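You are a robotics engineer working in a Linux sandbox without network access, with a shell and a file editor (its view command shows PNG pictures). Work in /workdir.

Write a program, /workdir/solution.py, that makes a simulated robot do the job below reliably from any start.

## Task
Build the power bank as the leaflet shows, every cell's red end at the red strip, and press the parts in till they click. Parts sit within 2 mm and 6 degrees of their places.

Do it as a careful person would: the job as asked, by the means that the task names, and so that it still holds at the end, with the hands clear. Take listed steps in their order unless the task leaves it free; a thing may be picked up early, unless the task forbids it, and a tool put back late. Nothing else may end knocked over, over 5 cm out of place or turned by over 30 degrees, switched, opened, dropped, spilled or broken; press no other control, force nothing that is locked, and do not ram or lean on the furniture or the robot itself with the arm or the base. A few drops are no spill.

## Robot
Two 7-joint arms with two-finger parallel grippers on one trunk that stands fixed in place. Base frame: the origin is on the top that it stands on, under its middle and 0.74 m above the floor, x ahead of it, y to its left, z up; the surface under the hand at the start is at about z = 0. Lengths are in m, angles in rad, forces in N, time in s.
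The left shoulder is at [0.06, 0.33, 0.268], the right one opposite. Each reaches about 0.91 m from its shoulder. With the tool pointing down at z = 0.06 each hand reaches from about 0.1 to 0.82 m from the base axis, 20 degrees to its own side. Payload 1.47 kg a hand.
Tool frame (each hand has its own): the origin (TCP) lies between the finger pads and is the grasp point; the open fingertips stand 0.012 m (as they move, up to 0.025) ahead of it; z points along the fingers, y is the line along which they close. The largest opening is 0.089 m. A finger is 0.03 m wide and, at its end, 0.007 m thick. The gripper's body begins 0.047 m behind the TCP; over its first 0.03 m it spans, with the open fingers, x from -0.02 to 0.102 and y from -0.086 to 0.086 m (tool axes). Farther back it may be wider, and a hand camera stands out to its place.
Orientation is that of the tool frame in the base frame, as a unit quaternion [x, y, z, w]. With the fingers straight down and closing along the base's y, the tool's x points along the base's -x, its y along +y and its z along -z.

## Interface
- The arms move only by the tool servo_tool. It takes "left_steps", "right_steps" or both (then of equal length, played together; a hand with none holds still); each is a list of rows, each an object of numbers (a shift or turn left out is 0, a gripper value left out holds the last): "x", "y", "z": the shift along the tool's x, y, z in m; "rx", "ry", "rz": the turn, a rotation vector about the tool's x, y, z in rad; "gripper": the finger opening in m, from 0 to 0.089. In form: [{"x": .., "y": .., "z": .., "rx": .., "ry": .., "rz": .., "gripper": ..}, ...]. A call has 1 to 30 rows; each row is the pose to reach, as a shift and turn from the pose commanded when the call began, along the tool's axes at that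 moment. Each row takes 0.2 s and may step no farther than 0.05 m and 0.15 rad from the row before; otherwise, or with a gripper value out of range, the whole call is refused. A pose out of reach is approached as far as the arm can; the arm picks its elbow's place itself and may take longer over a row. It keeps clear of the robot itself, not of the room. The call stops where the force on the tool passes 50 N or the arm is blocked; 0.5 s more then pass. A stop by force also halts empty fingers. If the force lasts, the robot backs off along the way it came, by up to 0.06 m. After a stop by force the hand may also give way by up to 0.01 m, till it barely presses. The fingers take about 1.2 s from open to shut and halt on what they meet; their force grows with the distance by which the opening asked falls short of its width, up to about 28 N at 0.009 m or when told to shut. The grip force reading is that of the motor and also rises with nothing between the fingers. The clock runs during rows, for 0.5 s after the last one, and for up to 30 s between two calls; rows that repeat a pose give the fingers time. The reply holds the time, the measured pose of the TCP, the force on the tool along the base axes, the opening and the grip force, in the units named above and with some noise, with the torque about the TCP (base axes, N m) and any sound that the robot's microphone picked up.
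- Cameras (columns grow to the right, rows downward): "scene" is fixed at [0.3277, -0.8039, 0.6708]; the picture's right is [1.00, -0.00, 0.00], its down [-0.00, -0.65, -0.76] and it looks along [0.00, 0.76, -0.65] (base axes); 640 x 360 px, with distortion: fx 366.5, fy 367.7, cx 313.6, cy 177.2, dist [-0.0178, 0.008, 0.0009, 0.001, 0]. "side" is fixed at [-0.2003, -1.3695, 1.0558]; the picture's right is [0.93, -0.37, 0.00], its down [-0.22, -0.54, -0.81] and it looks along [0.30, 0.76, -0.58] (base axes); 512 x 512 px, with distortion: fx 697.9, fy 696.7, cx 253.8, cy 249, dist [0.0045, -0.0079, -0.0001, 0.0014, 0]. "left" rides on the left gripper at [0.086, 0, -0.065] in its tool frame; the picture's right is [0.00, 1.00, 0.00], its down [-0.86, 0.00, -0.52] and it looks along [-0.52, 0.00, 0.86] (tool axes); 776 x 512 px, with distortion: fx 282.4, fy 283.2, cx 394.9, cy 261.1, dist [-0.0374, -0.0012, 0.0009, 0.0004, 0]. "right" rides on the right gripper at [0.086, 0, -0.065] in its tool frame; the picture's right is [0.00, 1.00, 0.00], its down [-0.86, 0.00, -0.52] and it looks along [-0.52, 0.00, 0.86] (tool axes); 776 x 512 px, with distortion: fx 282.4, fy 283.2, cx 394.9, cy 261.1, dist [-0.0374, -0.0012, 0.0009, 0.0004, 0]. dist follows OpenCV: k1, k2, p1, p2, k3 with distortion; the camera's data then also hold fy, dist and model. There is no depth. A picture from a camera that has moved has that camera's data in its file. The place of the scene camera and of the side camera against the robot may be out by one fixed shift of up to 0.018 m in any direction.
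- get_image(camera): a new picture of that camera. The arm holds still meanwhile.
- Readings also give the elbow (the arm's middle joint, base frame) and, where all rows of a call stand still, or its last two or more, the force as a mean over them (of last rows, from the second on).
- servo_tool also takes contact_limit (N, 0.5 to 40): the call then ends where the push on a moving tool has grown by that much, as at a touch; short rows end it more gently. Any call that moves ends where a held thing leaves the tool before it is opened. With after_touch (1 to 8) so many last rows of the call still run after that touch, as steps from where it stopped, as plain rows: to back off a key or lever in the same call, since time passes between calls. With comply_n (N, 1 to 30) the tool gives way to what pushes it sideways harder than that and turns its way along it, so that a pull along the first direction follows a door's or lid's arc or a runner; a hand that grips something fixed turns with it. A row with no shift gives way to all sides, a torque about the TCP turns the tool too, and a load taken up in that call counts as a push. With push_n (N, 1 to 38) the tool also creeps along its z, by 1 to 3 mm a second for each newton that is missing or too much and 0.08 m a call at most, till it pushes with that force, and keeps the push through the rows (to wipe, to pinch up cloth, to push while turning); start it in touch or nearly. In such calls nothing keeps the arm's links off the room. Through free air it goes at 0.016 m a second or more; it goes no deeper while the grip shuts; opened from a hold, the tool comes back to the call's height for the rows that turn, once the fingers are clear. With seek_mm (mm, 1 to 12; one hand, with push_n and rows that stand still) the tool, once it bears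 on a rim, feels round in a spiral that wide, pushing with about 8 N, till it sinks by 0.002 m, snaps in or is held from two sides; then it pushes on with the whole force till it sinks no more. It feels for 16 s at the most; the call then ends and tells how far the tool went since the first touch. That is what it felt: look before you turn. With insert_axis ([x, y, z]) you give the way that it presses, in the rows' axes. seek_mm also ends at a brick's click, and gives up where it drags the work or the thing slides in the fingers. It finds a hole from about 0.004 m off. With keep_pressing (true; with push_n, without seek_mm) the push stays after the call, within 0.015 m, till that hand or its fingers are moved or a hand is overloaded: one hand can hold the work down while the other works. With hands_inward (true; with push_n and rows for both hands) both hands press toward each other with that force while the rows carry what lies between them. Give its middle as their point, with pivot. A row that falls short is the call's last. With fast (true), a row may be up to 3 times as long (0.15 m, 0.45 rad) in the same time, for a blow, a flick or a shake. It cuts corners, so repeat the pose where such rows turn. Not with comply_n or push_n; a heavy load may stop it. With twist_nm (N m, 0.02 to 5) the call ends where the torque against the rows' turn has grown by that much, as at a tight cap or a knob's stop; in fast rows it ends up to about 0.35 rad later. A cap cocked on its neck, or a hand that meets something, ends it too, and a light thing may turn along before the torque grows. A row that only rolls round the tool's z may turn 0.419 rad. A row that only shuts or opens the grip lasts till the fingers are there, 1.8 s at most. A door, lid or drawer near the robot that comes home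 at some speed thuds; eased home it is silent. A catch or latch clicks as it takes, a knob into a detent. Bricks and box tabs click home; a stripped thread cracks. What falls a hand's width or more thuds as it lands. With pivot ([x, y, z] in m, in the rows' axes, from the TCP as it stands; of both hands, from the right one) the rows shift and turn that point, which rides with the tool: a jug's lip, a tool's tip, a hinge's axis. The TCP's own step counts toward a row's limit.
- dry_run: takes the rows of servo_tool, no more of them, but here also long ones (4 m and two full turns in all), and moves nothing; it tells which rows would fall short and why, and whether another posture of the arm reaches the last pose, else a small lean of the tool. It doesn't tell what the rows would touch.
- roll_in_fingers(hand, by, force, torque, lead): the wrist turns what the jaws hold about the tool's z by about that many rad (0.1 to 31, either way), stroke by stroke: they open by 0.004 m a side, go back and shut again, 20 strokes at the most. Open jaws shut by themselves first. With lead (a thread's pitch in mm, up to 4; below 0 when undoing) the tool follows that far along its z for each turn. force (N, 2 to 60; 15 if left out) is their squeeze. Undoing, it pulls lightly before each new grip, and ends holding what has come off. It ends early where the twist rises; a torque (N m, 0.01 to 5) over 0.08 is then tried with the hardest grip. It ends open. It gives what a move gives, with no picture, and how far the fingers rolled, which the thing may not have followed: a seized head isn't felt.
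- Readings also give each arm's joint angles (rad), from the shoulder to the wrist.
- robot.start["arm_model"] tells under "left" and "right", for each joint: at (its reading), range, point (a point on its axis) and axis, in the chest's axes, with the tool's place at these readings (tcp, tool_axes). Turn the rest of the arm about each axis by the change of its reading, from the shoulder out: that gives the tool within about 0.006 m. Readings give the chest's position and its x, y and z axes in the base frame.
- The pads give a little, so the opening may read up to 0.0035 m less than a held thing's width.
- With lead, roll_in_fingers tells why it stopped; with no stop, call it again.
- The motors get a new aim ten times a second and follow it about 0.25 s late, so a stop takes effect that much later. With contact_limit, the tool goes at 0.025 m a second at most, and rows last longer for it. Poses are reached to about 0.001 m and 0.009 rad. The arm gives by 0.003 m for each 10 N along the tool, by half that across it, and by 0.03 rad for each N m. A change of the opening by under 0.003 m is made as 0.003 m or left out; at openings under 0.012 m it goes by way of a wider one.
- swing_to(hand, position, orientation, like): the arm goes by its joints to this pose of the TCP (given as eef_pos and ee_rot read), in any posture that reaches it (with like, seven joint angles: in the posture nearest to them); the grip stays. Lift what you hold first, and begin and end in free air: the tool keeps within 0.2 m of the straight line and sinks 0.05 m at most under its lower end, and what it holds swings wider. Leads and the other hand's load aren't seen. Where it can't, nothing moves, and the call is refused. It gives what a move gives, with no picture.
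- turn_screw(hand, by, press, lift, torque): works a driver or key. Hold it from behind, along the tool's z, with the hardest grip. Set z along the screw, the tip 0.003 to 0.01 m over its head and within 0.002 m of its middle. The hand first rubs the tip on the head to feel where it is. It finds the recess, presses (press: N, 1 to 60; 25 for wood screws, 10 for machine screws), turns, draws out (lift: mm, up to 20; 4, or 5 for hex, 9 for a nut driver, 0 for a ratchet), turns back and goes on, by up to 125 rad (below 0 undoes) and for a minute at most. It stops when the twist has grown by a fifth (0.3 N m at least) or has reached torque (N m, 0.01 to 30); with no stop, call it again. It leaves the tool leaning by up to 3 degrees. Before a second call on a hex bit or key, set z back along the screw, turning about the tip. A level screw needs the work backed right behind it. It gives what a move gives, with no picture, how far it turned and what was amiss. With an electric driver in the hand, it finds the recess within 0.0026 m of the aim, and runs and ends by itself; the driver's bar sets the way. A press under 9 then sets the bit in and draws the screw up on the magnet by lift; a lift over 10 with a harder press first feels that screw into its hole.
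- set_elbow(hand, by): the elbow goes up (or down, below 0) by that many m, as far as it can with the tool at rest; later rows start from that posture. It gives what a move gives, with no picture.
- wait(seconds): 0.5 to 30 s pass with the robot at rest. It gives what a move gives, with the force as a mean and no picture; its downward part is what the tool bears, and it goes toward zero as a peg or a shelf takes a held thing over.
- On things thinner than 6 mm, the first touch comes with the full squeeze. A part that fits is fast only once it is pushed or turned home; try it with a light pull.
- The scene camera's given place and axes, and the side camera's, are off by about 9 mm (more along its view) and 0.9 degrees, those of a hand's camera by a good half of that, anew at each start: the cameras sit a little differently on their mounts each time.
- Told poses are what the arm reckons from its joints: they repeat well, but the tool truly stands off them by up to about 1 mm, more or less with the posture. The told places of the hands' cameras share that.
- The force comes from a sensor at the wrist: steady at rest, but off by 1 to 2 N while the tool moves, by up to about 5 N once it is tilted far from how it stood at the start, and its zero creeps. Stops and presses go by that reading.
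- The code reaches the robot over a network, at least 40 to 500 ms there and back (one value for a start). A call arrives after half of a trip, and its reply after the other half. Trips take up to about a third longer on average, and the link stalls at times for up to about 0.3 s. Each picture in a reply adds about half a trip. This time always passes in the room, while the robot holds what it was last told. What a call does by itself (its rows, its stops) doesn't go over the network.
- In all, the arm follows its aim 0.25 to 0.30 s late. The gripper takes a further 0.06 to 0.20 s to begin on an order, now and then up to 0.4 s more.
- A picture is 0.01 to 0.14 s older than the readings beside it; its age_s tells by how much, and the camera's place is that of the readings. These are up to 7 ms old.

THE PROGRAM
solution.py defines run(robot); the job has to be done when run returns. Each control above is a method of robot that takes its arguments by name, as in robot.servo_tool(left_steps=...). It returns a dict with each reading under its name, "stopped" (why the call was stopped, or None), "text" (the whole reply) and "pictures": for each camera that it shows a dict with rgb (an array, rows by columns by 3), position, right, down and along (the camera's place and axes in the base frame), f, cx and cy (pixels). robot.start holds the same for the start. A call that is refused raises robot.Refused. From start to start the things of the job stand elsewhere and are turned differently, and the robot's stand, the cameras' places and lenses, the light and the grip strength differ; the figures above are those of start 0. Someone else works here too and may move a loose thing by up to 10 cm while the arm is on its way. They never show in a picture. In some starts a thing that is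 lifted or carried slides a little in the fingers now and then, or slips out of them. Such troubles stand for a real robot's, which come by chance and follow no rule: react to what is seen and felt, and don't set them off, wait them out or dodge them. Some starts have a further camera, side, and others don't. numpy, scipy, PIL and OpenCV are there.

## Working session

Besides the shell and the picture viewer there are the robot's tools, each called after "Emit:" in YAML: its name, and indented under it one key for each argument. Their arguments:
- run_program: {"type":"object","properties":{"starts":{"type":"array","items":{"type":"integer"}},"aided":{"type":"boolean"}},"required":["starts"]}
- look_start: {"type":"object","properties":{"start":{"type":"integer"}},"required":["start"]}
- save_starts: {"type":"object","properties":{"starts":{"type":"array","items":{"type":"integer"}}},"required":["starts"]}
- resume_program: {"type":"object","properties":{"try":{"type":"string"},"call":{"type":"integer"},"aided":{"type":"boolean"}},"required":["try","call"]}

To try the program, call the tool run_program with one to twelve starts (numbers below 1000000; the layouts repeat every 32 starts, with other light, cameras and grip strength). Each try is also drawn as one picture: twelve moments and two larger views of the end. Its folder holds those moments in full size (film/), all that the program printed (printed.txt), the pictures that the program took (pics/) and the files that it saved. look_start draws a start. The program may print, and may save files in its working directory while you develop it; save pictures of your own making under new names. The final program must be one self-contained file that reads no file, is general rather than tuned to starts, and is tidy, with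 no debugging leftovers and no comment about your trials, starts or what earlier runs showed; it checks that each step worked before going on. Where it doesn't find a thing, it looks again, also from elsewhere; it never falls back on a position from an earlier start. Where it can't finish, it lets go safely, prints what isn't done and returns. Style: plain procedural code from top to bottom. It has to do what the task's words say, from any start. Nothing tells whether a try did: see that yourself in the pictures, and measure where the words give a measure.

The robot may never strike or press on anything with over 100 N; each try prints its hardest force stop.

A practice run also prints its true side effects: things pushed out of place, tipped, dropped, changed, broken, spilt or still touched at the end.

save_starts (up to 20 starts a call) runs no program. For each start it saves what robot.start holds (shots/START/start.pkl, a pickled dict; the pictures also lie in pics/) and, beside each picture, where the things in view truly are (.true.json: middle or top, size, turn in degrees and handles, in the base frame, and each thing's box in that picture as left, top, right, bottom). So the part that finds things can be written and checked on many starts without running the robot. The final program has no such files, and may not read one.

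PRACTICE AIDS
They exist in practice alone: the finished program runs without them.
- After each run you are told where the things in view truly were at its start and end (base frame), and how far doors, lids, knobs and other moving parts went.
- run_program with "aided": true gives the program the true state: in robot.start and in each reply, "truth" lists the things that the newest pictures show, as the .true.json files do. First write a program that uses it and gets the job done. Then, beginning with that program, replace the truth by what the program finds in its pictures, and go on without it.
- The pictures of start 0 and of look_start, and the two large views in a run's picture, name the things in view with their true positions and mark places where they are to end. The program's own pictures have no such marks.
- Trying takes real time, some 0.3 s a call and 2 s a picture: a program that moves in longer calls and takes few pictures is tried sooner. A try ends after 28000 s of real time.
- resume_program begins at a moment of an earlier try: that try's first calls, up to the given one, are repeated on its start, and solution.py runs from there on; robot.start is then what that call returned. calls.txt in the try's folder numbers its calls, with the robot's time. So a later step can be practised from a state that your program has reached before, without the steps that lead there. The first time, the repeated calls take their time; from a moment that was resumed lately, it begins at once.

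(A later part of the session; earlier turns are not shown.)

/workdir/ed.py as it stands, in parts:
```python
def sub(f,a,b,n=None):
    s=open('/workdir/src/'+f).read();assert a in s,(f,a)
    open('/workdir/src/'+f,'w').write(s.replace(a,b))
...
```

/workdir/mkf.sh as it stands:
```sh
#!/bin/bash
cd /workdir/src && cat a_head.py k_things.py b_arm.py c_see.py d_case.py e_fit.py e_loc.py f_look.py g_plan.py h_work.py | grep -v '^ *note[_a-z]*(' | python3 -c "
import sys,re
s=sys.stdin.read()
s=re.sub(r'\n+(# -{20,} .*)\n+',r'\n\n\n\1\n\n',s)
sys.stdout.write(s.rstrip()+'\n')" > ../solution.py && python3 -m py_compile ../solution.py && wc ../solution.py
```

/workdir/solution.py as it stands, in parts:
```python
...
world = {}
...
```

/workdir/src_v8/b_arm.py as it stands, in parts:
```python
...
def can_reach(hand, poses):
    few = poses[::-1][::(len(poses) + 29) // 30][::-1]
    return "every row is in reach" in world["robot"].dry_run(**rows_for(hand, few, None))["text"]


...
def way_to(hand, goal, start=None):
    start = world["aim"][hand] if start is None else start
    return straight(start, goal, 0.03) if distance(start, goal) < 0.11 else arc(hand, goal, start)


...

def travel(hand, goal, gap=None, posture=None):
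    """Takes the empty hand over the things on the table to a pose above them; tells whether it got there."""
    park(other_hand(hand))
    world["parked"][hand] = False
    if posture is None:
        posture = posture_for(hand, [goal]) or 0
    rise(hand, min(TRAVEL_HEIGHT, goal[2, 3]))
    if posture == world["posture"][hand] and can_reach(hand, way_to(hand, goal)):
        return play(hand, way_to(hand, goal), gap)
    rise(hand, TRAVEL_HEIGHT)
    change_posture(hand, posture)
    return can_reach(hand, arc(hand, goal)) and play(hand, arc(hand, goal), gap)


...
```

```bash
cd /workdir && for d in runs/04[089]_start* ; do echo -n "${d:5} "; sed -n '/^plan bar/,/^plan cover/p' $d/notes.txt | grep -v '^plan\|close\|short\|after' | sed 's/  */ /g; s/call [0-9]*//; s/view [0-9]*//; s/op 1[0-9.]*//' | head -9 | tr '\n' '|' | cut -c1-250; echo; done; grep -n '"bar"' -A7 src/k_things.py | head -40
```

```text
040_start100  case 4 [-0. 0.3 0.2 -0. ] | held [ 0.5 0.3 1.5 -0. -0.5 -0.1] s1.00  | case 4 [-0.2 0.1 0.1 -0. ] | in above 0.3 [-0.1 -0. 3.1 -0.2] [0.7 0.5 0. ] | press bar True proud 1.0| push 14 1 60.4|

040_start103  case 4 [0.2 0.3 0. 0. ] | held [ 0.4 0.6 0.8 0. 0.2 -0.1] s1.00  | case 2 [ 0.4 -0.2 0.1 -0. ] | in above 1.9 [0.1 0.4 3.9 0. ] [ 0.2 -0.2 0.5] | in above 0.1 [0.1 0.2 2.1 0.1] [ 0.1 -0.4 3.3] | press bar True proud 0.9| push 14 1 60.6|

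040_start110  case 4 [ 0. -0.3 0. -0. ] | held [ 0.4 -0.8 1.8 -0. -0.3 0.1] s1.00  | case 4 [ 0. 0.3 0.2 -0. ] | in above 0.5 [0.1 0.8 3.7 0.1] [ 0.2 0. -0.8] | press bar True proud 0.9| push 14 0 61.1| push 22 1 60.3|

040_start112  case 4 [-0.1 -0.4 0. -0.1] | held [ 0.2 0.2 0.7 0. -0.1 -0.2] s1.00  | case 2 [-0.1 -0.7 0.2 -0. ] | in above -0.7 [ 0.3 -0.2 1.1 0.1] [0.3 0.3 0.4] | press bar True proud 1.1| push 14 1 60.6|

040_start113  case 2 [-0.6 -0.5 0.2 0.1] | held [ 0.1 -0.9 0.3 -0. 0.1 -0.2] s1.00  | case 2 [-0.5 0.4 0.1 0. ] | in above 1.3 [-0.5 0.4 2.4 0.2] [ 0.3 0. -0.4] | in above -0.2 [-0.5 0.9 0.9 0. ] [0.6 1.5 2.2] | press bar True proud 1.3| push 14 0 61.7| push 22 1

040_start114  case 4 [-0.3 0.7 0. -0. ] | held [ 0.1 0.3 0.6 0. -0.3 0.1] s0.97  | case 4 [ 0. 0.3 -0. -0. ] | in above 1.4 [ 0.4 0.8 3.2 -0.2] [-0.6 1.5 1.4] | in above 0.4 [ 0. 0.3 2.2 -0.3] [-0.7 1.4 3.5] | press bar True proud 1.1| push 14 0 61.6| push 22 1 6

040_start115  case 4 [-0.1 -0.2 0.7 0.1] | held [ 0.3 0. 0.3 -0. -0.3 -0.2] s1.00  | case 4 [-0.4 -0.2 0.5 0.1] | in above 1.6 [ 0.4 0.7 3.4 -0.1] [ 0.7 -1. 1.2] | in above 0.3 [-0.2 -0. 2.1 0. ] [0.5 0.4 2.5] | press bar True proud 0.6| push 14 0 61.3| push 22 1

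040_start116  case 4 [ 0.5 -0.1 0.1 0.1] | held [ 0.5 0.3 0.8 0. 0.4 -0.1] s0.97  | case 2 [ 0.6 -0.4 0.2 0.1] | in above 0.1 [-0.3 0. 1.8 0.1] [-0.3 -0.2 -0.5] | press bar True proud 0.9| push 14 1 60.5|

040_start117  case 4 [-0.1 -0. -0. -0.1] | held [ 0. 0.3 1.3 -0. 0.2 0.1] s1.00  | case 2 [ 0.1 -0. 0.2 0. ] | in above 0.5 [-0.1 0.3 2.7 -0.2] [-0.9 -0.4 1.2] | press bar True proud 1.0| push 14 1 60.5|

040_start118  case 4 [-0.1 0.2 0.1 -0.1] | held [0.1 1.1 1.1 0. 0.1 0.1] s1.00  | case 2 [-0.1 -0.7 0.1 -0.1] | in above 0.5 [ 0.2 0.4 2.7 -0.2] [ 0.5 -0.1 0.6] | press bar True proud 1.0| push 14 0 61.2| push 22 1 60.2|

040_start119  case 4 [-0.3 0.8 0.1 -0.1] | held [-0.3 -0.1 1.3 0. -0.2 0.2] s1.00  | case 4 [-0.5 0.8 0.1 -0.1] | in above 0.3 [-0.2 -0.5 3. 0. ] [0.7 0.6 0.4] | press bar True proud 1.0| push 14 1 60.3|

040_start96  case 4 [-0.3 0.3 0.1 -0. ] | held [-0.3 0.2 0.8 0. 0.1 -0.3] s1.00  | case 4 [-0.2 0.1 0.1 -0. ] | in above 0.8 [-0.3 -0.4 3. 0.1] [ 0.2 0.8 -0.7] | press bar True proud 1.0| push 14 1 60.6|

048_start156  case 4 [-0. -0.2 0.1 -0. ] | held [0.3 0. 0.3 0. 0.1 0.1] s1.00  | case 2 [ 0.1 -0.2 0.1 -0. ] | in above 2.4 [-0.1 0.1 3.2 -0.2] [ 0.1 -0.2 0.4] | in above 0.4 [-0.4 0.4 1.2 -0. ] [-0.3 0. 3.3] | press bar True proud 1.1| push 14 1 60.7|

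048_start157  case 3 [ 0.2 -0.3 -0.1 -0.1] | held [ 0.2 0.1 1.4 -0. 0.3 -0.2] s1.00  | case 2 [ 0.2 -0.5 -0.1 -0.1] | in above 1.0 [ 0.1 -0.2 3.7 -0. ] [ 0.4 -0.1 3.2] | press bar True proud 1.2| push 14 0 61.6| push 22 1 60.5|

048_start158  case 4 [-0.3 0.2 0. 0.1] | held [ 1.1 -0.3 1.4 0. 0.2 0. ] s1.00  | case 4 [-0. 0.4 -0.1 0.1] | in above -0.3 [-0.7 -0.8 2.5 0.3] [ 0.2 -0.1 -0.2] | press bar True proud 1.1| push 14 1 60.6|

048_start159  case 4 [-0.2 0.1 -0. -0. ] | held [-0.2 -0.2 1. 0. -0.4 -0. ] s1.00  | case 4 [-0.2 0.2 0.2 -0. ] | in above -0.0 [-0.4 0.3 1.5 0.3] [-0.1 1. 0.5] | press bar True proud 1.0| push 14 0 61.3| push 22 1 60.7|

048_start173  case 3 [-0. -0. 0.1 -0. ] | held [ 0.6 0.1 0.6 0. 0.2 -0.1] s1.00  | case 2 [ 0.1 -0.2 0.2 -0. ] | in above 0.6 [-0.1 0.2 2.1 0.1] [-0.3 -0.9 -0.9] | press bar True proud 1.2| push 14 0 61.3| push 22 1 60.4|

048_start184  case 4 [-0.1 -0.2 0.1 -0. ] |!! 684 left stopped in row 15 (left hand): the held thing left the tool; the commanded pose is now the measured one| look round LOST [321.5 297.2 59.3]| located bar s0.97 [328.5 265.7 37. ] yaw -92 tilt 179 None | still 

048_start186  case 4 [-0.6 -0.3 0. -0. ] |!! 717 right stops so far: 1, the hardest at 50 N stopped in row 14 (right hand): the held thing left the tool; the commanded pose is now the measured one| look round LOST [319. -1.7 59.6]| located bar s0.97 [329.9 -19.4 

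048_start187  case 4 [-0.3 0.2 0.1 0. ] | held [-0.1 -0. -0.3 -0. -0.3 0. ] s1.00  | case 4 [-0.3 0.2 0. 0. ] | in above 2.5 [-0.1 0.3 3. 0. ] [ 0.5 1.4 -0.3] | in above 2.0 [ 1.8 -2.1 2.5 0. ] [0.4 0.1 0.2] | look round LOST [ 317.8 -204.4 39. ]| located bar s0.

049_start129  case 4 [-0.2 1.1 0.1 0. ] | held [ 0.4 1.7 0.4 -0. 0.5 -0. ] s0.81  | case 4 [-0.3 -0.4 0.1 0. ] | in above 2.0 [ 0.1 0.4 3.3 -0. ] [0.7 0.3 1.1] | in above -0.5 [-0. -1. 0.8 0.1] [-1.7 0.8 0.8] | press bar True proud 0.9| push 14 0 61.4| push 22 1 

049_start130  case 4 [ 0.1 0. 0. -0.1] | held [ 0. 0. 0.8 0. -0. -0. ] s1.00  | case 4 [ 0.2 0. 0.2 -0. ] | in above 2.1 [0.1 0.3 3.8 0.1] [-0.1 -0.2 0.4] | in above 0.3 [-0.1 0.8 2. 0.2] [-0.9 -0.3 2.8] | press bar True proud 1.0| push 14 1 60.3|

049_start131  case 3 [-0.1 0.1 0. 0.1] | held [ 0.2 -0.1 1.9 0. -0.5 -0.2] s1.00  | case 2 [-0.1 0.2 0.2 0. ] | in above 0.2 [-0.1 0.5 3. -0.3] [-0.5 0. -0.3] | press bar True proud 1.1| push 14 0 61.5| push 22 1 60.3|

049_start132  case 4 [-0.1 -0.5 0.1 -0. ] | held [ 0.1 0.5 1.6 -0. -0.3 0.1] s1.00  | case 4 [ 0.1 -0.9 0.1 -0. ] | in above 0.0 [ 0.3 -0.3 2.6 0. ] [ 0.3 1. -0.4] | press bar True proud 0.9| push 14 1 60.5|

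049_start133  case 4 [-0.2 0.3 0. -0. ] | held [-0. 0.6 1.7 0. -0. -0.2] s0.97  | case 4 [ 0. -0.3 -0.1 -0. ] | in above 1.7 [ 0.4 0.5 4.1 -0.3] [0.5 0.3 1.4] | in above 1.3 [-0. 0.4 3.7 -0.1] [-0.2 0.3 2. ] | in above 0.5 [-0.4 0. 2.9 -0.1] [0.2 0.3 3.3] | press

049_start134  case 3 [ 0.1 0. 0. -0.1] | held [ 0.1 -0.2 0.3 -0. -0. 0.1] s1.00  | case 2 [0.1 0.3 0.2 0. ] | in above 0.4 [-0.4 0.6 1.5 -0. ] [-0.5 -0.1 0.5] | press bar True proud 0.9| push 14 0 61.6| push 22 1 60.3|

049_start135  case 4 [-0.1 0. 0. -0. ] | held [ 0.8 -0.8 1. -0. -0.1 0.1] s1.00  | case 2 [0.1 0.7 0.4 0. ] | in above 0.7 [-0. 0.6 2.8 -0.2] [-0.2 -0.3 0.2] | press bar True proud 1.2| push 14 0 61.7| push 22 1 60.3|

049_start136  case 4 [-0.1 -0.2 0.1 -0.1] | held [ 0.2 -1.1 0.8 0. -0. -0.1] s0.97  | case 4 [-0.3 0.9 0.2 0. ] | in above 1.5 [ 0.1 0.8 2.8 -0.1] [-0.1 0.3 0.5] | in above -0.1 [-0.1 0.8 1.2 0. ] [ 0.2 -0.4 2.9] | press bar True proud 1.0| push 14 1 60.4|

049_start137  case 4 [ 0.2 -0.2 0.1 -0. ] | held [-0. 0.1 0.6 0. -0. -0.3] s1.00  | case 2 [0.2 0.1 0.2 0. ] | in above 1.2 [0.1 0.6 2.7 0.2] [0. 0.2 1.6] | press bar True proud 0.8| push 14 0 61.1| push 22 1 60.2|

049_start138  case 4 [-0.2 0.8 0.3 0. ] | held [-0.2 1.4 1. -0. -0.2 0. ] s0.97  | case 4 [-0.4 -0.6 0.2 0. ] | in above 0.5 [0. 0.4 3. 0. ] [-0.3 -0.1 0.3] | press bar True proud 2.1| push 14 0 61.5| push 22 0 61.4| push 30 0 61.3| look round LOST [321.3 298.1 3

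049_start139  case 4 [-0.2 0.3 0.4 -0.1] | held [0.1 0.8 0.6 0. 0.3 0. ] s1.00  | case 2 [ 0. -0.5 0.3 0. ] | in above 0.1 [-0.4 0.2 1.6 -0. ] [-0.4 -0.1 0.1] | press bar True proud 0.9| push 14 1 60.4|

049_start140  case 4 [-0.1 0.5 -0.1 -0. ] | held [ 0.2 0. 0.2 -0. -0.2 0. ] s1.00  | case 4 [ 0. 0.2 0. -0. ] | in above 0.4 [-0. -0.1 1.3 -0. ] [0.6 0.1 0. ] | press bar True proud 0.9| push 14 0 61.4| push 22 1 60.2|

33:    "bar": {
34-        "half size": (88, 9), "depth": 3, "heights": [17, 5], "grain": 2.5, "least score": 0.45,
35-        "top view": [("yellow", (88, 9), (0, 0))], "rims": [("yellow", (88, 9), (0, 0))],
36-        "body": [("yellow", (88, 9, 1.5), (0, 0, -1.5))], "least likeness": 0.7, "alike": 4,
37-        "grips": [(ALONG_X, 18, 3.5, 34, 0)], "holder": ((65, 6), (0, 0), 14), "clicks": True},
38-    "cell": {
39-        "half size": (9.2, 32.5), "depth": 9.2, "peak": 8.7, "heights": [12], "grain": 2, "least score": 0.36,
40-        "top view": [("green", (9.2, 32.5), (0, 0)), ("red", (9.2, 4), (0, 28.5))],
--
100:         + [("cell", (x, 0, 24)) for x in BAYS] + [("bar", (-18.1, 0, 36.5)), ("cover", (0, 0, 38.7))])
101-
102-# The empty case in its jig, alike on both sides of its x axis: blocks (x from, x to, y from, y to, top) in mm.
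103-CASE_BLOCKS = ([(-126, 126, 0, 57, 13), (-108, 108, 0, 40, 15), (-120, -92, 30, 51, 24), (92, 120, 30, 51, 24),
104-                (-108, 75, 37.5, 40, 30), (-108, -105, 0, 40, 30), (67.5, 70, 0, 40, 30), (-110, -104, 0, 13, 37),
105-                (66, 71, 0, 13, 37), (74, 78, 34, 41, 35), (94, 98, 34, 41, 35), (102, 108, 27, 32, 35)]
106-               + [(x + 9.7, x + 11.7, 0, 32, 25) for x in BAYS[:-1]])
107-
```

```bash
cd /workdir && sed -n '/^plan bar call 607/,/^plan cover/p' runs/049_start138/log.txt | sed 's/  */ /g; s/ q .*//; s/miss \[[^]]*\]//' | cut -c1-130 | head -75; ls runs/049_start138/pics | sed -n '88,95p'
```

```text
plan bar call 607 t937 left cost 9.3 w18 room -1.4 gap 30 p1 [323. 297.8 38.1] r265 tw1.7 lean 0.01 -0.14
 mv 610 l t939 at [322.9 297.5 124.6]  F [-0.2 0. 0. ] op 60.0
 mv 611 l t940 at [323.5 298. 124.3]  F [ 0. -0.1 -0.1] op 0.0
 mv 612 l t942 at [323.6 297.9 83.8]  F [-0.2 -0.3 0.1] op 0.0
 mv 613 l t946 at [323.4 298. 62.8]  F [-0.5 0.1 1.4] op 0.0 {'contact_limit': 3} STOP
 drag [-68. 0.1 0. ] touch -1.3
 mv 614 l t946 at [321.1 297.5 62.4]  F [ 0.7 -0.2 2.1] op 0.0 {'push_n': 5}
 mv 615 l t947 at [318.1 298.3 61.9]  F [0.7 0.4 2.3] op 0.0 {'push_n': 5}
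 mv 616 l t948 at [314.2 297.8 61.1]  F [ 0.7 -0.8 2.1] op 0.0 {'push_n': 5}
 mv 617 l t949 at [311.8 297.6 60.4]  F [1.2 0. 2.8] op 0.0 {'push_n': 5}
 mv 618 l t950 at [308.1 298.3 60. ]  F [-0.1 -0.3 2.9] op 0.0 {'push_n': 5}
 mv 619 l t951 at [305.3 297.6 58.4]  F [ 0. -0.2 -0.1] op 0.0 {'push_n': 5}
 mv 620 l t952 at [303.1 298.1 57.3]  F [ 0.1 -0.3 0. ] op 0.0 {'push_n': 5}
 mv 621 l t953 at [301. 297.9 57.1]  F [0.8 0.7 6. ] op 0.0 {'push_n': 5}
 mv 622 l t954 at [298.4 298.2 57.2]  F [ 3.6 -0.7 5.5] op 0.0 {'push_n': 5}
 mv 623 l t955 at [294.5 298.1 57.1]  F [3.7 0.2 5.2] op 0.0 {'push_n': 5}
 mv 624 l t956 at [290.6 298.3 57. ]  F [ 3.3 -0.1 5.3] op 0.0 {'push_n': 5}
 mv 625 l t956 at [288.1 298.4 57.2]  F [4. 0. 5.8] op 0.0 {'push_n': 5}
 mv 626 l t957 at [285.1 298. 57. ]  F [ 2.7 -1.1 6. ] op 0.0 {'push_n': 5}
 mv 627 l t958 at [280.3 298. 55.9]  F [-0.1 0. -0.1] op 0.0 {'push_n': 5}
 mv 628 l t959 at [279.9 298. 55.9]  F [1.4 0.6 3.1] op 0.0 {'push_n': 5}
 mv 629 l t960 at [277.6 298.2 55.8]  F [ 3.3 -0.6 5.9] op 0.0 {'push_n': 5}
 mv 630 l t961 at [271.2 297.8 54.4]  F [ 0. -0.3 -0.2] op 0.0 {'push_n': 5}
 mv 631 l t962 at [269.9 298.1 53.2]  F [ 0. -0.2 -0.1] op 0.0 {'push_n': 5}
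 mv 632 l t963 at [267.5 298. 51. ]  F [ 0. -0.3 -0.1] op 0.0 {'push_n': 5}
 mv 633 l t964 at [264.5 297.8 49.2]  F [-0.1 -0.4 -0.1] op 0.0 {'push_n': 5}
 mv 634 l t965 at [261. 297.8 48.2]  F [-0.1 0. -0.1] op 0.0 {'push_n': 5}
 mv 635 l t966 at [258.2 298.6 46.6]  F [-0.2 -0.2 0. ] op 0.0 {'push_n': 5}
 mv 636 l t967 at [255.3 297.9 45.4]  F [ 0.1 -0.1 0.1] op 0.0 {'push_n': 5}
 mv 637 l t969 at [255.1 298. 83. ]  F [-0.1 -0.1 -0.2] op 0.0
 mv 638 l t970 at [256. 298.1 109.8]  F [-0.3 -0.2 0. ] op 0.0
 look round LOST [323. 297.8 38.1]
 mv 640 l t976 at [312.1 266.7 119.1]  F [-0.1 0.1 0. ] op 88.8
 view 96 left bar
 mv 643 l t980 at [346.6 265.7 119.1]  F [-0.2 0.1 0. ] op 88.8
 view 97 left bar
 mv 645 l t985 at [365.3 587.9 300.1]  F [ 0. -0.4 0.1] op 88.8
 swing 646 l t992 [-0.98, -0.65, 0.24, 2.58, 0.26, 0.72, -0.19] [-0.2 0.3 0.3] 
 mv 648 l t995 at [353.6 322.5 119.5]  F [-0.2 0.1 0. ] op 88.8
 view 98 left bar
 mv 651 l t1000 at [320.1 331.1 120. ]  F [ 0. -0.1 0.1] op 88.8
 view 99 left bar
 located bar s0.97 [322.8 297.6 36.4] yaw -90 tilt 9 None view 96
plan bar call 652 t1000 left cost 11.6 w18 room -1.7 gap 30 p1 [322.5 297.6 37.9] r265 tw1.7 lean 0.02 -0.16
 mv 653 l t1009 at [366. 588.6 300.1]  F [-0.1 -0.7 0.1] op 88.8
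 swing 654 l t1014 [1.13, 0.43, -2.22, 2.07, -2.49, -0.93, 2.5] [ 0.3 -0.1 0.2] 
 mv 656 l t1022 at [361.7 391.1 204.9]  F [ 0.1 -0.4 -0.1] op 60.0
 mv 657 l t1027 at [305.8 297.6 143.2]  F [ 0. -0.1 0. ] op 60.0
 view 100 left bar
 still there [0. 0. 0.] 0.68
plan bar call 658 t1027 left cost 10.9 w18 room -1.7 gap 30 p1 [322.5 297.6 37.9] r265 tw1.7 lean 0.02 -0.16
 mv 661 l t1029 at [305.9 297.7 143.3]  F [0.2 0. 0. ] op 30.0
 mv 662 l t1030 at [312.5 297.7 103.8]  F [-0.2 -0.1 -0.1] op 30.0
 mv 663 l t1033 at [318.9 297.8 60.8]  F [-0.1 -0.3 0.6] op 30.0 {'contact_limit': 4} STOP
 short [-0.2 0. 1.4] True
 mv 664 l t1034 at [318.9 297.8 60.8]  F [-0.1 -0.3 0.5] op 30.0
 mv 665 l t1036 at [319.7 297.7 63.2]  F [-0.3 -0.1 1.8] op 0.0 STOP
!! 665 left stopped in row 1 (left hand): the held thing left the tool; the commanded pose is now the measured one
 MISSED op 0.0
 mv 666 l t1038 at [319.6 297.6 63.1]  F [ 0.1 -0.2 -0.1] op 30.0
 mv 667 l t1040 at [314.3 297.5 97.6]  F [ 0. -0.2 -0.3] op 30.0
 mv 668 l t1041 at [314.5 298. 109.9]  F [-0.1 -0.1 -0.4] op 30.0
 look round LOST [322.5 297.6 37.9]
 mv 670 l t1047 at [311.6 266.5 119.8]  F [-0.1 0. -0.2] op 88.8
 view 101 left bar
 mv 673 l t1051 at [346.6 265.6 119.5]  F [-0.2 0. -0.2] op 88.8
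 view 102 left bar
 mv 675 l t1056 at [365.8 588.1 299.4]  F [ 0. -0.6 0.3] op 88.8
 swing 676 l t1061 [-0.98, -0.65, 0.25, 2.58, 0.26, 0.71, -0.19] [ 0.2 0.2 -0.4] 
 mv 678 l t1064 at [354. 322.8 120. ]  F [-0.1 -0.1 0.1] op 88.8
 view 103 left bar
 mv 681 l t1068 at [320. 330. 119.5]  F [ 0.1 -0.2 -0.2] op 88.8
 view 104 left bar
 located bar s0.97 [319.6 299. 36.5] yaw -90 tilt 0 None view 101
 close 0 [319.8 299.2 36.8] -90 s1.00 ;
231_left.png
236_left.json
236_left.png
239_left.json
239_left.png
250_left.json
250_left.png
264_left.json
```

```bash
cd /workdir && cat > e2.py <<'E'
from ed import *
sub('b_arm.py','''def travel(hand, goal, gap=None, posture=None):''','''def elbow_sunk(hand):
    """In the usual posture the elbow can sink from move to move, till the trunk is in its way."""
    return world["posture"][hand] == 0 and world["reply"][hand + "_joint angles"][1] > 1.0


def travel(hand, goal, gap=None, posture=None):''')
sub('b_arm.py','''    if posture == world["posture"][hand] and can_reach(hand, way_to(hand, goal)):
        return play''','''    if posture == world["posture"][hand] and not elbow_sunk(hand) and can_reach(hand, way_to(hand, goal)):
        return play''')
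E
python3 e2.py && ./mkf.sh && python3 undef.py && grep -n 'world\["reply"\] =' solution.py; sed -n '1,/- arms/p' solution.py
```

```text
  1946  12973 100370 ../solution.py
unused ['run']
286:        reply = world["reply"] = world["robot"].servo_tool(**rows_for(hand, chunk, gap), **options)
399:        world["reply"] = world["robot"].swing_to(hand=hand, position=tool[:3, 3].tolist(), like=like.tolist(),
"""Builds the power bank kit, guided by the two hand cameras.

Poses are 4 x 4 matrices in the base frame; lengths are in metres unless a name says mm.
"""
import itertools

import cv2
import numpy as np
from scipy.optimize import least_squares
from scipy.spatial.transform import Rotation

MM = 0.001
HANDS = ("left", "right")
SHOULDER = {"left": np.array([0.06, 0.33]), "right": np.array([0.06, -0.33])}
OUTER_SIDE = {"left": 1, "right": -1}
TRAVEL_HEIGHT = 0.11
CARRY_HEIGHT = 0.056
ATTEMPTS = 20

# What the program has learnt so far: readings, camera corrections, places of things.
world = {}


# ---------------------------------------------------------------- poses

def wrap(angle):
    return (angle + np.pi) % (2 * np.pi) - np.pi


def pose(place=(0, 0, 0), turn=(0, 0, 0)):
    result = np.eye(4)
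    result[:3, :3] = Rotation.from_rotvec(turn).as_matrix()
    result[:3, 3] = place
    return result


def flat(x, y, z, yaw):
    return pose((x, y, z), (0, 0, yaw))


def pointing_down(x, y, z, heading):
    """The tool with its fingers down and its camera toward the heading."""
    return flat(x, y, z, heading) @ np.diag([1.0, -1.0, -1.0, 1.0])


def raised(frame, by):
    return pose((0, 0, by)) @ frame


def yaw_of(frame):
    return np.arctan2(frame[1, 0], frame[0, 0])


def turn_of(frame):
    return Rotation.from_matrix(frame[:3, :3]).as_rotvec()


def apply(frame, points):
    return np.asarray(points, float) @ frame[:3, :3].T + frame[:3, 3]


def apply_each(frames, point):
    return frames[:, :3, :3] @ point + frames[:, :3, 3]


def inverse(frame):
    return np.linalg.inv(frame)


def corners(xs, ys, zs):
    return np.array([(x, y, z) for x in xs for y in ys for z in zs], float)


def in_box(points, frame, half_size, centre=0):
    """Which points lie in this box of the frame, given in mm; a box with two sizes has any height."""
    return (np.abs(apply(inverse(frame), points)[..., :len(half_size)] / MM - centre) < half_size).all(-1)


def distance(first, second):
    """How far apart two poses are; a turn counts as the way of a point 0.2 m from its axis."""
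    return np.linalg.norm(np.r_[first[:3, 3] - second[:3, 3], 0.2 * turn_of(inverse(first) @ second)])


# ---------------------------------------------------------------- the things

# Mixtures of red, green and blue in which a part stands out from what is round it.
TINTS = {"light": (1, 0, 0), "shade": (0, -1, 0), "red": (1, -1, 0), "orange": (1, 0, -1), "yellow": (0.5, 0.5, -1),
         "purple": (0.5, -1, 0.5), "green": (-0.3, 1, -0.7), "not orange": (-1, 0, 1)}
CELL_RADIUS = 9.2
ALONG_X, ALONG_Y = 0.0, np.pi / 2

# Each thing's frame lies in the middle of its top face (a cell's on its axis); all sizes are in mm.
#   half size, depth, peak: its extent round, below and above the frame;  heights: where the frame may lie at rest
#   top view: painted patches (paint, half size, centre), later ones on top, to be seen that far "below" the frame
#   rims: rectangles (tint, half size, centre) of its top face that hold more of the tint than their surroundings
#   body: painted boxes; the first gives its outline, later ones lie on top, the last has its most telling paint
#   least score, least likeness: how well its top view or its body has to match;  telling: extra weight of that paint
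#   alike: how many of ALIKE_TURNS leave its shape the same;  contacts: the side, along y, that has to face the cells
#   grips: (heading of the hand's camera, width, depth of the fingertips, height that they must keep in the case
#           or None where they don't fit into it, drawback)
#   holder: (half size, centre, top) of the stand that it comes on, alike on both sides
#   dip: how much it is tipped on its way in, so that one end finds its slot first
#   slack: how far it may stop short of where it is let go, and still be in its seat
THINGS = {
    "jig": {
        "half size": (126, 57), "heights": [13], "grain": 3, "least score": 0.2,
        "top view": [("wood", (126, 57), (0, 0)), ("dark", (110, 42), (0, 0))]},
    "cover": {
        "half size": (110, 42), "depth": 15.5, "peak": 21.5, "heights": [20], "grain": 3, "least score": 0.4,
        "top view": [("orange", (110, 42), (0, 0)), ("", (45, 10), (0, 0)), ("", (9, 13.5), (83.5, 0))],
        "rims": [("orange", (110, 42), (0, 0)), ("not orange", (8.9, 13.9), (83.5, 0))],
        "body": [("orange", (110, 42, 7.75), (0, 0, -7.75)), ("", (45, 16, 0), (0, 0, 0)),
                 ("dark", (36, 7, 0), (0, 0, 21.5)), ("not orange", (8, 13, 0), (83.5, 0, 0)),
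                 ("orange", (8, 13, 0), (-83.5, 0, 0))],
        "least likeness": 0.7, "grips": [(ALONG_X, 16, -7.5, 0, 0)], "slack": 2.8, "clicks": True},
    "bar": {
        "half size": (88, 9), "depth": 3, "heights": [17, 5], "grain": 2.5, "least score": 0.45,
        "top view": [("yellow", (88, 9), (0, 0))], "rims": [("yellow", (88, 9), (0, 0))],
        "body": [("yellow", (88, 9, 1.5), (0, 0, -1.5))], "least likeness": 0.7, "alike": 4,
        "grips": [(ALONG_X, 18, 3.5, 34, 0)], "holder": ((65, 6), (0, 0), 14), "clicks": True},
    "cell": {
        "half size": (9.2, 32.5), "depth": 9.2, "peak": 8.7, "heights": [12], "grain": 2, "least score": 0.36,
        "top view": [("green", (9.2, 32.5), (0, 0)), ("red", (9.2, 4), (0, 28.5))],
        "body": [("green", (8.8, 32.5, 7), (0, 0, 0)), ("red", (8.8, 4, 7), (0, 28.5, 0)),
                 ("green", (8.8, 24, 7), (0, -4, 0))],
        "least likeness": 0.76, "clicks": True,
        "grips": [(ALONG_X, 65, 3, 33.5, 0), (ALONG_Y, 18.4, 2, None, 0), (ALONG_Y, 18, -2.2, None, 2)]},
    "red strip": {
        "half size": (85, 2), "depth": 17, "heights": [21], "grain": 2, "least score": 0.2,
        "top view": [("red", (85, 2), (0, 0))], "rims": [("red", (85, 2), (0, 0))],
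        "body": [("red", (85, 2, 8.5), (0, 0, -8.5))], "least likeness": 0.62, "alike": 4, "contacts": -1,
        "grips": [(ALONG_X, 4, 6, 30.5, 0)], "holder": ((5, 5.5), (83, 0), 10), "dip": 0.02},
    "plate": {
        "half size": (1.5, 29), "depth": 19, "heights": [23], "grain": 2, "least score": 0.2,
        "top view": [("orange", (3, 29), (0, 0))], "below": 8, "rims": [("orange", (1.5, 29), (0, 0))],
        "body": [("orange", (1.5, 29, 9.5), (0, 0, -9.5)), ("not orange", (1.5, 5.5, 2.4), (0, 13, -12.3)),
                 ("not orange", (1.5, 5.5, 2.4), (0, -13, -12.3)), ("orange", (1.5, 29, 3), (0, 0, -3))],
        "least likeness": 0.68, "alike": 2, "grips": [(ALONG_Y, 3, 7, 31.5, 0), (ALONG_X, 58, 6, None, 3)],
        "holder": ((5.5, 4), (0, 28), 10)},
    "key": {
        "half size": (10, 2), "depth": 19, "heights": [23], "grain": 1.5, "least score": 0.12,
        "top view": [("purple", (10, 3), (0, 0))], "below": 6, "rims": [("purple", (10, 2), (0, 0))],
        "body": [("purple", (10, 2, 9.5), (0, 0, -9.5))], "least likeness": 0.6, "alike": 8,
        "grips": [(ALONG_X, 4, 6, 31, 0), (ALONG_Y, 20, 6, None, 3)], "holder": ((4, 5.5), (9.5, 0), 10)},
    "board": {
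        "half size": (14, 25), "depth": 8.5, "peak": 0.7, "heights": [22.5, 10], "grain": 1.5, "least score": 0.28,
        "top view": [("navy", (14, 25), (0, 0)), ("dark", (6, 16), (-7, 0)),
                     ("grey", (6.4, 6.5), (7.6, 12.9)), ("grey", (6.4, 6.5), (7.6, -12.9))],
        "rims": [("light", (6.4, 6.5), (7.6, 12.9)), ("light", (6.4, 6.5), (7.6, -12.9))],
        "body": [("navy", (14, 25, 0.8), (0, 0, -7.7)), ("", (6, 19, 2), (-7, 0, -5)),
                 ("grey", (6.4, 6.5, 3.5), (7.6, 12.9, -3.5)), ("grey", (6.4, 6.5, 3.5), (7.6, -12.9, -3.5)),
                 ("navy", (14, 2, 0), (0, 23, -6.9))],
        "least likeness": 0.52, "grips": [(ALONG_X, 39, 4.5, 0, 0), (ALONG_Y, 28, 7.5, None, 1)],
        "holder": ((10, 20.5), (0, 0), 14), "slack": 2.3, "clicks": True},
    "display": {
        "half size": (9, 14), "depth": 8, "heights": [18, 10], "grain": 1.5, "least score": 0.3,
        "top view": [("grey", (9, 14), (0, 0)), ("dark", (7.5, 10.5), (0, 1.2)), ("green", (9, 2), (0, -12))],
        "rims": [("light", (9, 14), (0, 0)), ("shade", (7.5, 10.7), (0, 1.2)), ("green", (9, 2.3), (0, -11.8))],
        "body": [("white", (9, 14, 4), (0, 0, -4)), ("dark", (7.5, 10.5, 0), (0, 1.2, 0)),
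                 ("green", (9, 2, 4), (0, -12, -4))],
        "least likeness": 0.69, "telling": 0.2, "grips": [(ALONG_X, 28, 4.8, 0, 0), (ALONG_Y, 18, 4.8, None, 0)],
        "grip shift": 4, "holder": ((6, 10), (0, 0), 10), "slack": 1.6, "clicks": True},
    "white strip": {
        "half size": (85, 2), "depth": 17, "heights": [21], "grain": 2, "least score": 0.18,
        "top view": [("white", (85, 2), (0, 0))], "rims": [("light", (85, 2), (0, 0))],
        "body": [("white", (85, 2, 8.5), (0, 0, -8.5))], "least likeness": 0.62, "alike": 4, "contacts": 1,
        "grips": [(ALONG_X, 4, 6, 30.5, 0)], "holder": ((5, 5.5), (83, 0), 10), "dip": 0.02},
    "lens": {
        "half size": (10, 2), "depth": 19, "heights": [23], "grain": 1.5, "least score": 0.3,
        "top view": [("white", (10, 2), (0, 0))], "rims": [("light", (10, 2), (0, 0))],
        "body": [("white", (10, 2, 9.5), (0, 0, -9.5)), ("", (5.5, 2, 5.5), (0, 0, -9.5)),
                 ("yellow", (1.4, 2, 1.4), (0, 0, -9.5))],
        "least likeness": 0.63, "telling": 0.35, "alike": 8,
        "grips": [(ALONG_X, 4, 6, 31, 0), (ALONG_Y, 20, 6, None, 3)], "holder": ((4, 5.5), (9.5, 0), 10)},
}
ALIKE_TURNS = [pose(turn=(0, quarters * np.pi / 2, 0)) @ flat(0, 0, 0, yaw)
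               for quarters in (0, 2, 1, -1) for yaw in (0, np.pi)]

# The leaflet's steps: each part with the place of its frame in the case's frame, in mm.
BAYS = [-93.0 + 21.4 * k for k in range(8)]
STEPS = ([("red strip", (-18.1, 35.1, 32)), ("white strip", (-18.1, -35.1, 32)), ("board", (86, 0, 23.5)),
          ("display", (84, 0, 32)), ("plate", (105, 0, 34)), ("lens", (86, -37.5, 34)), ("key", (86, 37.5, 34))]
         + [("cell", (x, 0, 24)) for x in BAYS] + [("bar", (-18.1, 0, 36.5)), ("cover", (0, 0, 38.7))])

# The empty case in its jig, alike on both sides of its x axis: blocks (x from, x to, y from, y to, top) in mm.
CASE_BLOCKS = ([(-126, 126, 0, 57, 13), (-108, 108, 0, 40, 15), (-120, -92, 30, 51, 24), (92, 120, 30, 51, 24),
                (-108, 75, 37.5, 40, 30), (-108, -105, 0, 40, 30), (67.5, 70, 0, 40, 30), (-110, -104, 0, 13, 37),
                (66, 71, 0, 13, 37), (74, 78, 34, 41, 35), (94, 98, 34, 41, 35), (102, 108, 27, 32, 35)]
               + [(x + 9.7, x + 11.7, 0, 32, 25) for x in BAYS[:-1]])


def box_corners(name, place):
    thing = THINGS[name]
    x, y = thing["half size"]
    return apply(place, corners((-x, x), (-y, y), (-thing["depth"], CELL_RADIUS * (name == "cell"))) * MM)


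def upright(place, within=0.07):
    return place[2, 2] > np.cos(within)


def turned(name, place, turn):
    """The part's pose after a turn about its middle."""
    middle = pose((0, 0, -THINGS[name]["depth"] / 2 * MM))
    return place @ middle @ turn @ inverse(middle)


def open_seats(name):
    seats = [pose(np.multiply(place, MM)) for part, place in STEPS if part == name]
    return [seat for seat in seats if not any(np.array_equal(seat, taken) for _, taken in world["built"])]


def forget(part):
    world["loose"] = [other for other in world["loose"] if other is not part]


def to_leaflet(points):
    """How far the points are in front of where the leaflet may stand."""
    aside = np.abs(points[..., 1] - world["jig"][1][1, 3])
    return world["front"] + np.interp(aside, (0.15, 0.35, 0.45), (0.085, 0.2, 0.4)) - points[..., 0]


def on_bench(points, margin):
    return (np.abs(points[..., 1] - world["jig"][1][1, 3]) < 0.7 - margin) & (to_leaflet(points) > margin - 0.02)


def known_things():
    return world["loose"] + [(name, world["case"]["left"] @ seat) for name, seat in world["built"]]


# ---------------------------------------------------------------- arms
```

```bash
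cd /workdir && cat src/c_see.py src/f_look.py
```

```text
# ---------------------------------------------------------------- pictures

# Hue and its tolerance in degrees, least and most saturation, least and most brightness against the table.
PAINTS = {
    "red": (355, 13, 0.33, 2, 0.15, 9),
    "orange": (18, 14, 0.3, 2, 0.2, 9),
    "wood": (32, 12, 0.2, 0.62, 0.2, 9),
    "yellow": (51, 11, 0.35, 2, 0.3, 9),
    "green": (147, 25, 0.25, 2, 0.2, 9),
    "purple": (265, 25, 0.38, 2, 0.15, 9),
    "navy": (226, 11, 0.35, 2, 0.1, 0.65),
    "blue": (205, 13, 0.35, 2, 0.3, 9),
    "white": (0, 999, -1, 0.35, 0.5, 9),
    "grey": (0, 999, -1, 0.32, 0.18, 9),
    "dark": (0, 999, -1, 0.4, -1, 0.6),
}


def share_of(paint, colours):
    """How much each pixel looks like the paint, from 0 to 1."""
    middle, tolerance, *limits = PAINTS[paint]
    hue, saturation, brightness = cv2.split(cv2.cvtColor(colours, cv2.COLOR_RGB2HSV))
    margins = [(tolerance - np.abs((hue - middle + 180) % 360 - 180)) / (0.6 * tolerance),
               (saturation - limits[0]) / 0.15, (limits[1] - saturation) / 0.15,
               (brightness - limits[2]) / 0.15, (limits[3] - brightness) / 0.15]
    return np.clip(np.min(margins, axis=0) + 0.5, 0, 1)


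def take_view(hand):
    picture = world["robot"].get_image(camera=hand)["pictures"][hand]
    told = np.eye(4)
    told[:3] = np.column_stack([picture[key] for key in ("right", "down", "along", "position")])
    return {"hand": hand, "rgb": picture["rgb"], "told": told, "tool": measured(hand), "gap": opening(hand),
            "focal": np.array([picture["f"], picture["fy"]]), "centre": np.array([picture["cx"], picture["cy"]]),
            "dist": np.array(picture["dist"], float)}


def colours_of(view):
    return view["rgb"].astype(np.float32) / world["table colour"][view["hand"]]


def camera_of(view):
    mount = world["mount"][view["hand"]]
    return view["told"] @ pose(mount[:3], mount[3:])


def project(view, points, camera=None):
    local = apply(inverse(camera_of(view) if camera is None else camera), points)
    x, y = (np.clip(local[..., k] / np.maximum(local[..., 2], 1e-4), -1.8, 1.8) for k in (0, 1))
    k1, k2, p1, p2, k3 = view["dist"]
    square = x * x + y * y
    gain = 1 + square * (k1 + square * (k2 + square * k3))
    bent = np.stack([x * gain + 2 * p1 * x * y + p2 * (square + 2 * x * x),
                     y * gain + 2 * p2 * x * y + p1 * (square + 2 * y * y)], -1)
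    return bent * view["focal"] + view["centre"]


def sample(image, pixels):
    return cv2.remap(image, pixels.astype(np.float32), None, cv2.INTER_LINEAR)


def blot(mask, view, points):
    cv2.fillConvexPoly(mask, cv2.convexHull(np.round(project(view, points)).astype(np.int32)), 0)


def unhidden(view, margin=1.5 * MM):
    """1 where the picture shows the room, 0 where it shows the gripper."""
    mask = np.ones(view["rgb"].shape[:2], np.float32)
    inner, tip, wide = view["gap"] / 2 - margin, tip_reach(view["gap"]) + margin, 0.015 + margin
    for side in (-1, 1):
        outer = inner + 2 * margin
        finger = np.r_[corners((-wide, wide), (side * inner, side * (outer + 0.008)), [tip]),
                       corners((-wide, wide), (side * inner, side * (outer + 0.014)), [tip - 0.04])]
        knuckle = corners((-wide, wide), (side * inner, side * (outer + 0.03)), (tip - 0.036, tip - 0.07))
        blot(mask, view, apply(view["tool"], finger))
        blot(mask, view, apply(view["tool"], knuckle))
    blot(mask, view, apply(view["tool"], corners([0.03], (-0.07, 0, 0.07), (-0.044 + margin, -0.07))))
    return mask


def grid(frame, half_size, step):
    xs, ys = (np.arange(-round(half / step), round(half / step) + 1) * step for half in half_size)
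    return apply(frame, np.stack([*np.meshgrid(xs, ys), np.zeros((len(ys), len(xs)))], -1))


def table_colour(views):
    """The table is grey and fills most of the working area: that gives a camera's colour cast and brightness."""
    points = grid(flat(0.28, 0, 0, 0), (0.2, 0.5), 0.008)
    pixels = [sample(view["rgb"], project(view, points))[sample(unhidden(view, 0.008), project(view, points)) > 0.9]
              for view in views]
    logs = np.log(np.concatenate(pixels) + 1.0)
    logs = logs[logs.min(1) > np.log(45)]
    tint = logs - logs.mean(1, keepdims=True)
    cast = np.zeros(3)
    for tolerance in (0.25, 0.12, 0.06):
        near = np.abs(tint - cast).max(1) < tolerance
        cast = np.median(tint[near], axis=0)
    return np.exp(cast + np.median(logs[near].mean(1))).astype(np.float32)


def paint_maps(views, points, paints):
    """The share of each paint at the points, as a mean over the views that counts near and steep ones most."""
    sums, total = np.zeros((len(paints), *points.shape[:2]), np.float32), 1e-3
    for view in views:
        pixels, offset = project(view, points), camera_of(view)[:3, 3] - points
        weight = sample(unhidden(view, 0.004), pixels) * (offset[..., 2] / (offset ** 2).sum(-1)) ** 2
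        colours = sample(colours_of(view), pixels)
        sums += [weight * share_of(paint, colours) for paint in paints]
        total = total + weight
    return (sums / total).astype(np.float32)


def top_view_kernel(thing, paint, yaw, extent):
    """Weights that give the paint's mean share on the thing, turned by the yaw, less its share round it."""
    local = grid(flat(0, 0, 0, -yaw), (extent, extent), thing["grain"] * MM)[..., :2] / MM
    box = lambda half, centre: np.clip((half - np.abs(local - centre)) / thing["grain"] + 0.5, 0, 1).prod(-1)
    shape = np.zeros(local.shape[:2])
    for patch_paint, half, centre in thing["top view"]:
        shape += box(half, centre) * ((patch_paint == paint) - shape)
    rest = box(np.add(thing["half size"], 8), 0) - shape
    thin = min(thing["half size"]) < 3
    return (shape / shape.sum() - (1.8 if thin else 1) * rest / rest.sum()).astype(np.float32)


def find(name, views, middle, half_size, count=1, taken=(), yaws=None):
    """Slides and turns the thing's top view over an area; gives its likeliest poses outside the things taken."""
    thing = THINGS[name]
    step, extent = thing["grain"] * MM, (np.hypot(*thing["half size"]) + 12) * MM
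    paints = sorted({patch[0] for patch in thing["top view"]} & set(PAINTS))
    points = grid(flat(*middle, 0, 0), np.add(half_size, extent), step)
    if yaws is None:
        yaws = np.linspace(0, 2 * np.pi, 8 * int(np.clip(0.5 * extent / step, 4, 15)), endpoint=False)
        yaws = yaws[:len(yaws) // 2] if "alike" in thing else yaws
    best, best_rest = np.full(points.shape[:2], -9.0), np.zeros((*points.shape[:2], 2))
    for height in thing["heights"]:
        maps = paint_maps(views, points + (0, 0, (height - thing.get("below", 0)) * MM), paints)
        for yaw in yaws:
            kernels = [top_view_kernel(thing, paint, yaw, extent) for paint in paints]
            score = np.mean([cv2.filter2D(shares, -1, kernel, borderType=cv2.BORDER_CONSTANT)
                             for kernel, shares in zip(kernels, maps)], axis=0)
            best_rest[score > best] = height * MM, yaw
            best = np.maximum(best, score)
    best[(np.abs(points[..., :2] - middle) > half_size).any(-1)] = -9
    found, taken = [], list(taken)
    while len(found) < count:
        for other, place in taken:
            best[in_box(points, place, np.add(THINGS[other]["half size"], 6))] = -9
        at = np.unravel_index(best.argmax(), best.shape)
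        if best[at] < thing["least score"]:
            break
        found.append(flat(*points[at][:2], *best_rest[at]))
        note_score(name, best[at], found[-1])
        taken = [(name, found[-1])]
    return found


# ---------------------------------------------------------------- looking round

def survey(radius, height, twists=(0.0,)):
    """Views the table from an arc round each arm's foot; with the tool twisted, the camera looks outward."""
    views = []
    for hand, twist in itertools.product(sorted(HANDS, key=world["parked"].get), twists):
        for bearing in sorted((-1.1, -0.35, 0.4, 1.2), reverse=world["parked"][hand]):
            travel(hand, from_polar(hand, radius, bearing * OUTER_SIDE[hand], height, twist, lean_in=-0.1), 0.089)
            views.append(take_view(hand))
    world["survey"] = views


def view_from_above(hand, point, height, twist):
    radius, bearing = to_polar(hand, pointing_down(min(point[0], world["front"]), point[1], 0, 0), 0)[:2]
    travel(hand, from_polar(hand, np.clip(radius, 0.26, 0.66), np.clip(bearing, -1.9, 1.9), height, twist), 0.089)
    return take_view(hand)


def look_at_case(hand, jig):
    """Views the case from all sides, which also calibrates this hand's camera; tells whether that worked."""
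    sightings, case = [], None
    for twist, height, along in ((0, 0.2, 0), (-2.3, 0.13, 0), (-0.8, 0.11, 0), (0, 0.12, -0.07), (0, 0.12, 0.07),
                                 (0.8, 0.13, 0), (2.3, 0.11, 0)):
        view = view_from_above(hand, apply(jig, (along, 0, 0)), height, twist)
        if case is None:
            seen = find("jig", [view], jig[:2, 3], (0.03, 0.03), yaws=yaw_of(jig) + np.radians(np.arange(-6, 7)))
            guesses = [flat(*place[:2, 3], 0, yaw_of(place) + turn) for place in seen for turn in (0, np.pi)]
        else:
            guesses = [case]
        fits = [fit_case(view, fit_case(view, guess, 0.014)[0], 0.003) for guess in guesses]
        for place, numbers, pixels in sorted(fits, key=lambda fit: -len(fit[1]))[:1]:
            if len(numbers) >= 9:
                sightings.append((view, numbers, pixels))
                case = world["case"][hand] = world["mean case"][hand] = calibrate(hand, sightings, place)
    note("case", hand, [len(s[1]) for s in sightings], None if case is None else np.r_[case[:2, 3] * 1000, np.degrees(yaw_of(case))])
    return len(sightings) >= 3


def find_case():
    for radius, height in ((0.33, 0.32), (0.30, 0.24)):
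        survey(radius, height)
        world["table colour"] = {hand: table_colour([view for view in world["survey"] if view["hand"] == hand])
                                 for hand in HANDS}
        for jig in find("jig", world["survey"], (0.28, 0), (0.2, 0.5)):
            world["front"] = jig[0, 3] + 0.08
            if all([look_at_case(hand, jig) for hand in HANDS[::-1]]):
                world["jig"] = ("jig", raised(world["case"]["left"], jig[2, 3]))
                return True
    return False


def as_supplied(name, place, before):
    """Of a part that looks alike both ways round from above, takes the way that is nearer to the pose before."""
    against = np.cos(yaw_of(place) - yaw_of(before)) < 0
    return place @ flat(0, 0, 0, np.pi) if "alike" in THINGS[name] and against else place


def find_loose_parts(reach=0.25):
    world["loose"], jig = [], world["jig"][1]
    for name in filter(open_seats, THINGS):
        taken = [world["jig"]] + world["loose"] + [part for part in world["ruled out"] if part[0] == name]
        found = find(name, world["survey"], (0.26, jig[1, 3]), (reach, 0.41 + reach), len(open_seats(name)), taken)
        world["loose"] += [(name, as_supplied(name, place, jig)) for place in found if to_leaflet(place[:3, 3]) > -0.1]


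def look_closely(name, views, before):
    """Renews what is known of such parts round this pose, or else farther round; tells whether it saw one."""
    middle, known = before[:2, 3], world["loose"]
    for half in (0.035, 0.13):
        world["loose"] = [part for part in known
                          if part[0] != name or np.abs(part[1][:2, 3] - middle).max() > half - 0.005]
        count = max(len(open_seats(name)) - sum(other == name for other, _ in world["loose"]), 1)
        if name in world["put aside"] and name != "cell" and half < 0.1:
            places, heights = [before], [THINGS[name]["depth"]]
        else:
            places = find(name, views, middle, (half, half), count, [world["jig"]] + world["loose"])
            heights = THINGS[name]["heights"]
        fits = [fit_resting(name, views, place, heights) for place in places]
        note_close(name, half, fits)
        found = [(name, as_supplied(name, place, before)) for place, support in fits if support > 0.55]
        world["loose"] += found
        if found:
            return True
    world["loose"] = known
    return False


def still_there(part, views):
    """Checks the place of a part that was seen all round, and mends it by a little."""
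    name, place = part
    shifts = corners(range(-4, 5), range(-4, 5), [0]) * MM
    places = np.array([pose(shift) @ place for shift in shifts])
    rated = likeness_of(name, views, 1)(places) - 40 * np.linalg.norm(shifts, axis=1)
    note("  still there", shifts[rated.argmax()] * 1000, "%.2f" % rated.max())
    place[:] = places[rated.argmax()]
    return rated.max() > 0.55 * THINGS[name]["least likeness"]


def look_round(name, before, lenience=0.0):
    """Views a place from four sides and searches it for a part that lies any way up; tells whether it found one."""
    thing, near, least = THINGS[name], before, THINGS[name]["least likeness"] - lenience
    last = world["last place"].setdefault(name, before)
    for _ in range(3):
        out = {hand: near[:2, 3] - SHOULDER[hand] for hand in HANDS}
        hand = min(HANDS, key=lambda hand: abs(np.linalg.norm(out[hand]) - 0.4) + 0.1 * world["parked"][hand])
        bearing = np.arctan2(out[hand][1], out[hand][0])
        views = [view_from_above(hand, apply(flat(*near[:3, 3], bearing + twist), (0.04, 0, 0)), 0.12, twist)
                 for twist in (-2.3, -0.8, 0.8, 2.3)]
        place, likeness = locate(name, views, near, 0.16)
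        note_located(name, place, likeness)
        if likeness < least - 0.1:
            return False
        if np.linalg.norm(place[:2, 3] - near[:2, 3]) < 0.06:
            break
        near = place
    place = way_round(name, place, views, last)
    fine, support = fit_upright(name, views, place)
    if support > (0.6 if distance(fine, place) < 0.008 else 0.75):
        place = way_round(name, fine, views, last, ALIKE_TURNS[:min(thing.get("alike", 1), 2)])
    if likeness < least and support < 0.75:
        return False
    world["located"], world["unmeasured"] = (name, place), thing.get("alike") == 8
    world["loose"].append(world["located"])
    return True


def searches(name):
    """Looks again, pausing at each find: over the table from new places, round where the part was, in the case."""
    before = world["last place"].get(name, world["jig"][1])
    rounds = ((0.33, 0.32, [0.0], 0.25), (0.30, 0.22, [0.0], 0.28), (0.36, 0.28, [0.0, 2.4], 0.48))
    for number, (radius, height, twists, reach) in enumerate(rounds):
        survey(radius, height, twists)
        for _ in range(2):
            find_loose_parts(reach)
            yield True
        spots = [pose(0.1 * number * np.array([np.cos(turn), np.sin(turn), 0])) @ before for turn in (0, 2.1, -2.1)]
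        for spot in spots[:3 if number else 1] + [world["jig"][1]]:
            if look_round(name, spot, 0.03 * number * (name != "cell")):
                yield True


def on_brink(place):
    """Whether a cell has the blue mat on one side and the bare table on the other."""
    shares = []
    for side in (-1, 1):
        ground = grid(place @ pose((side * 0.016, 0, -0.01)), (0.004, 0.024), 0.002)
        mat, table = paint_maps(world["survey"], ground, ["blue", "white"]).mean((1, 2))
        shares.append(mat / (mat + table + 0.02))
    return abs(shares[0] - shares[1]) > 0.7
```

```bash
cd /workdir && cp -r src src_v9 && cp solution.py final_v9.py && md5sum solution.py && ls runs/049_start140 && sed -n '100,106p' runs/049_start140/calls.txt | cut -c1-250; grep -c snap runs/049_start140/calls.txt; grep -n 'note\|debug\|dbg\|trial\|start [0-9]' solution.py
```

```text
db4bd9893596b0f0e77c7290afa21861  solution.py
calls.txt
film
film.png
log.txt
notes.txt
pics
printed.txt
solution.py
views.pkl
100 177.2 s servo_tool
101 178.2 s servo_tool
102 178.4 s dry_run
103 179.4 s servo_tool
104 180.8 s servo_tool
105 182.1 s servo_tool
106 184.7 s servo_tool
0
```

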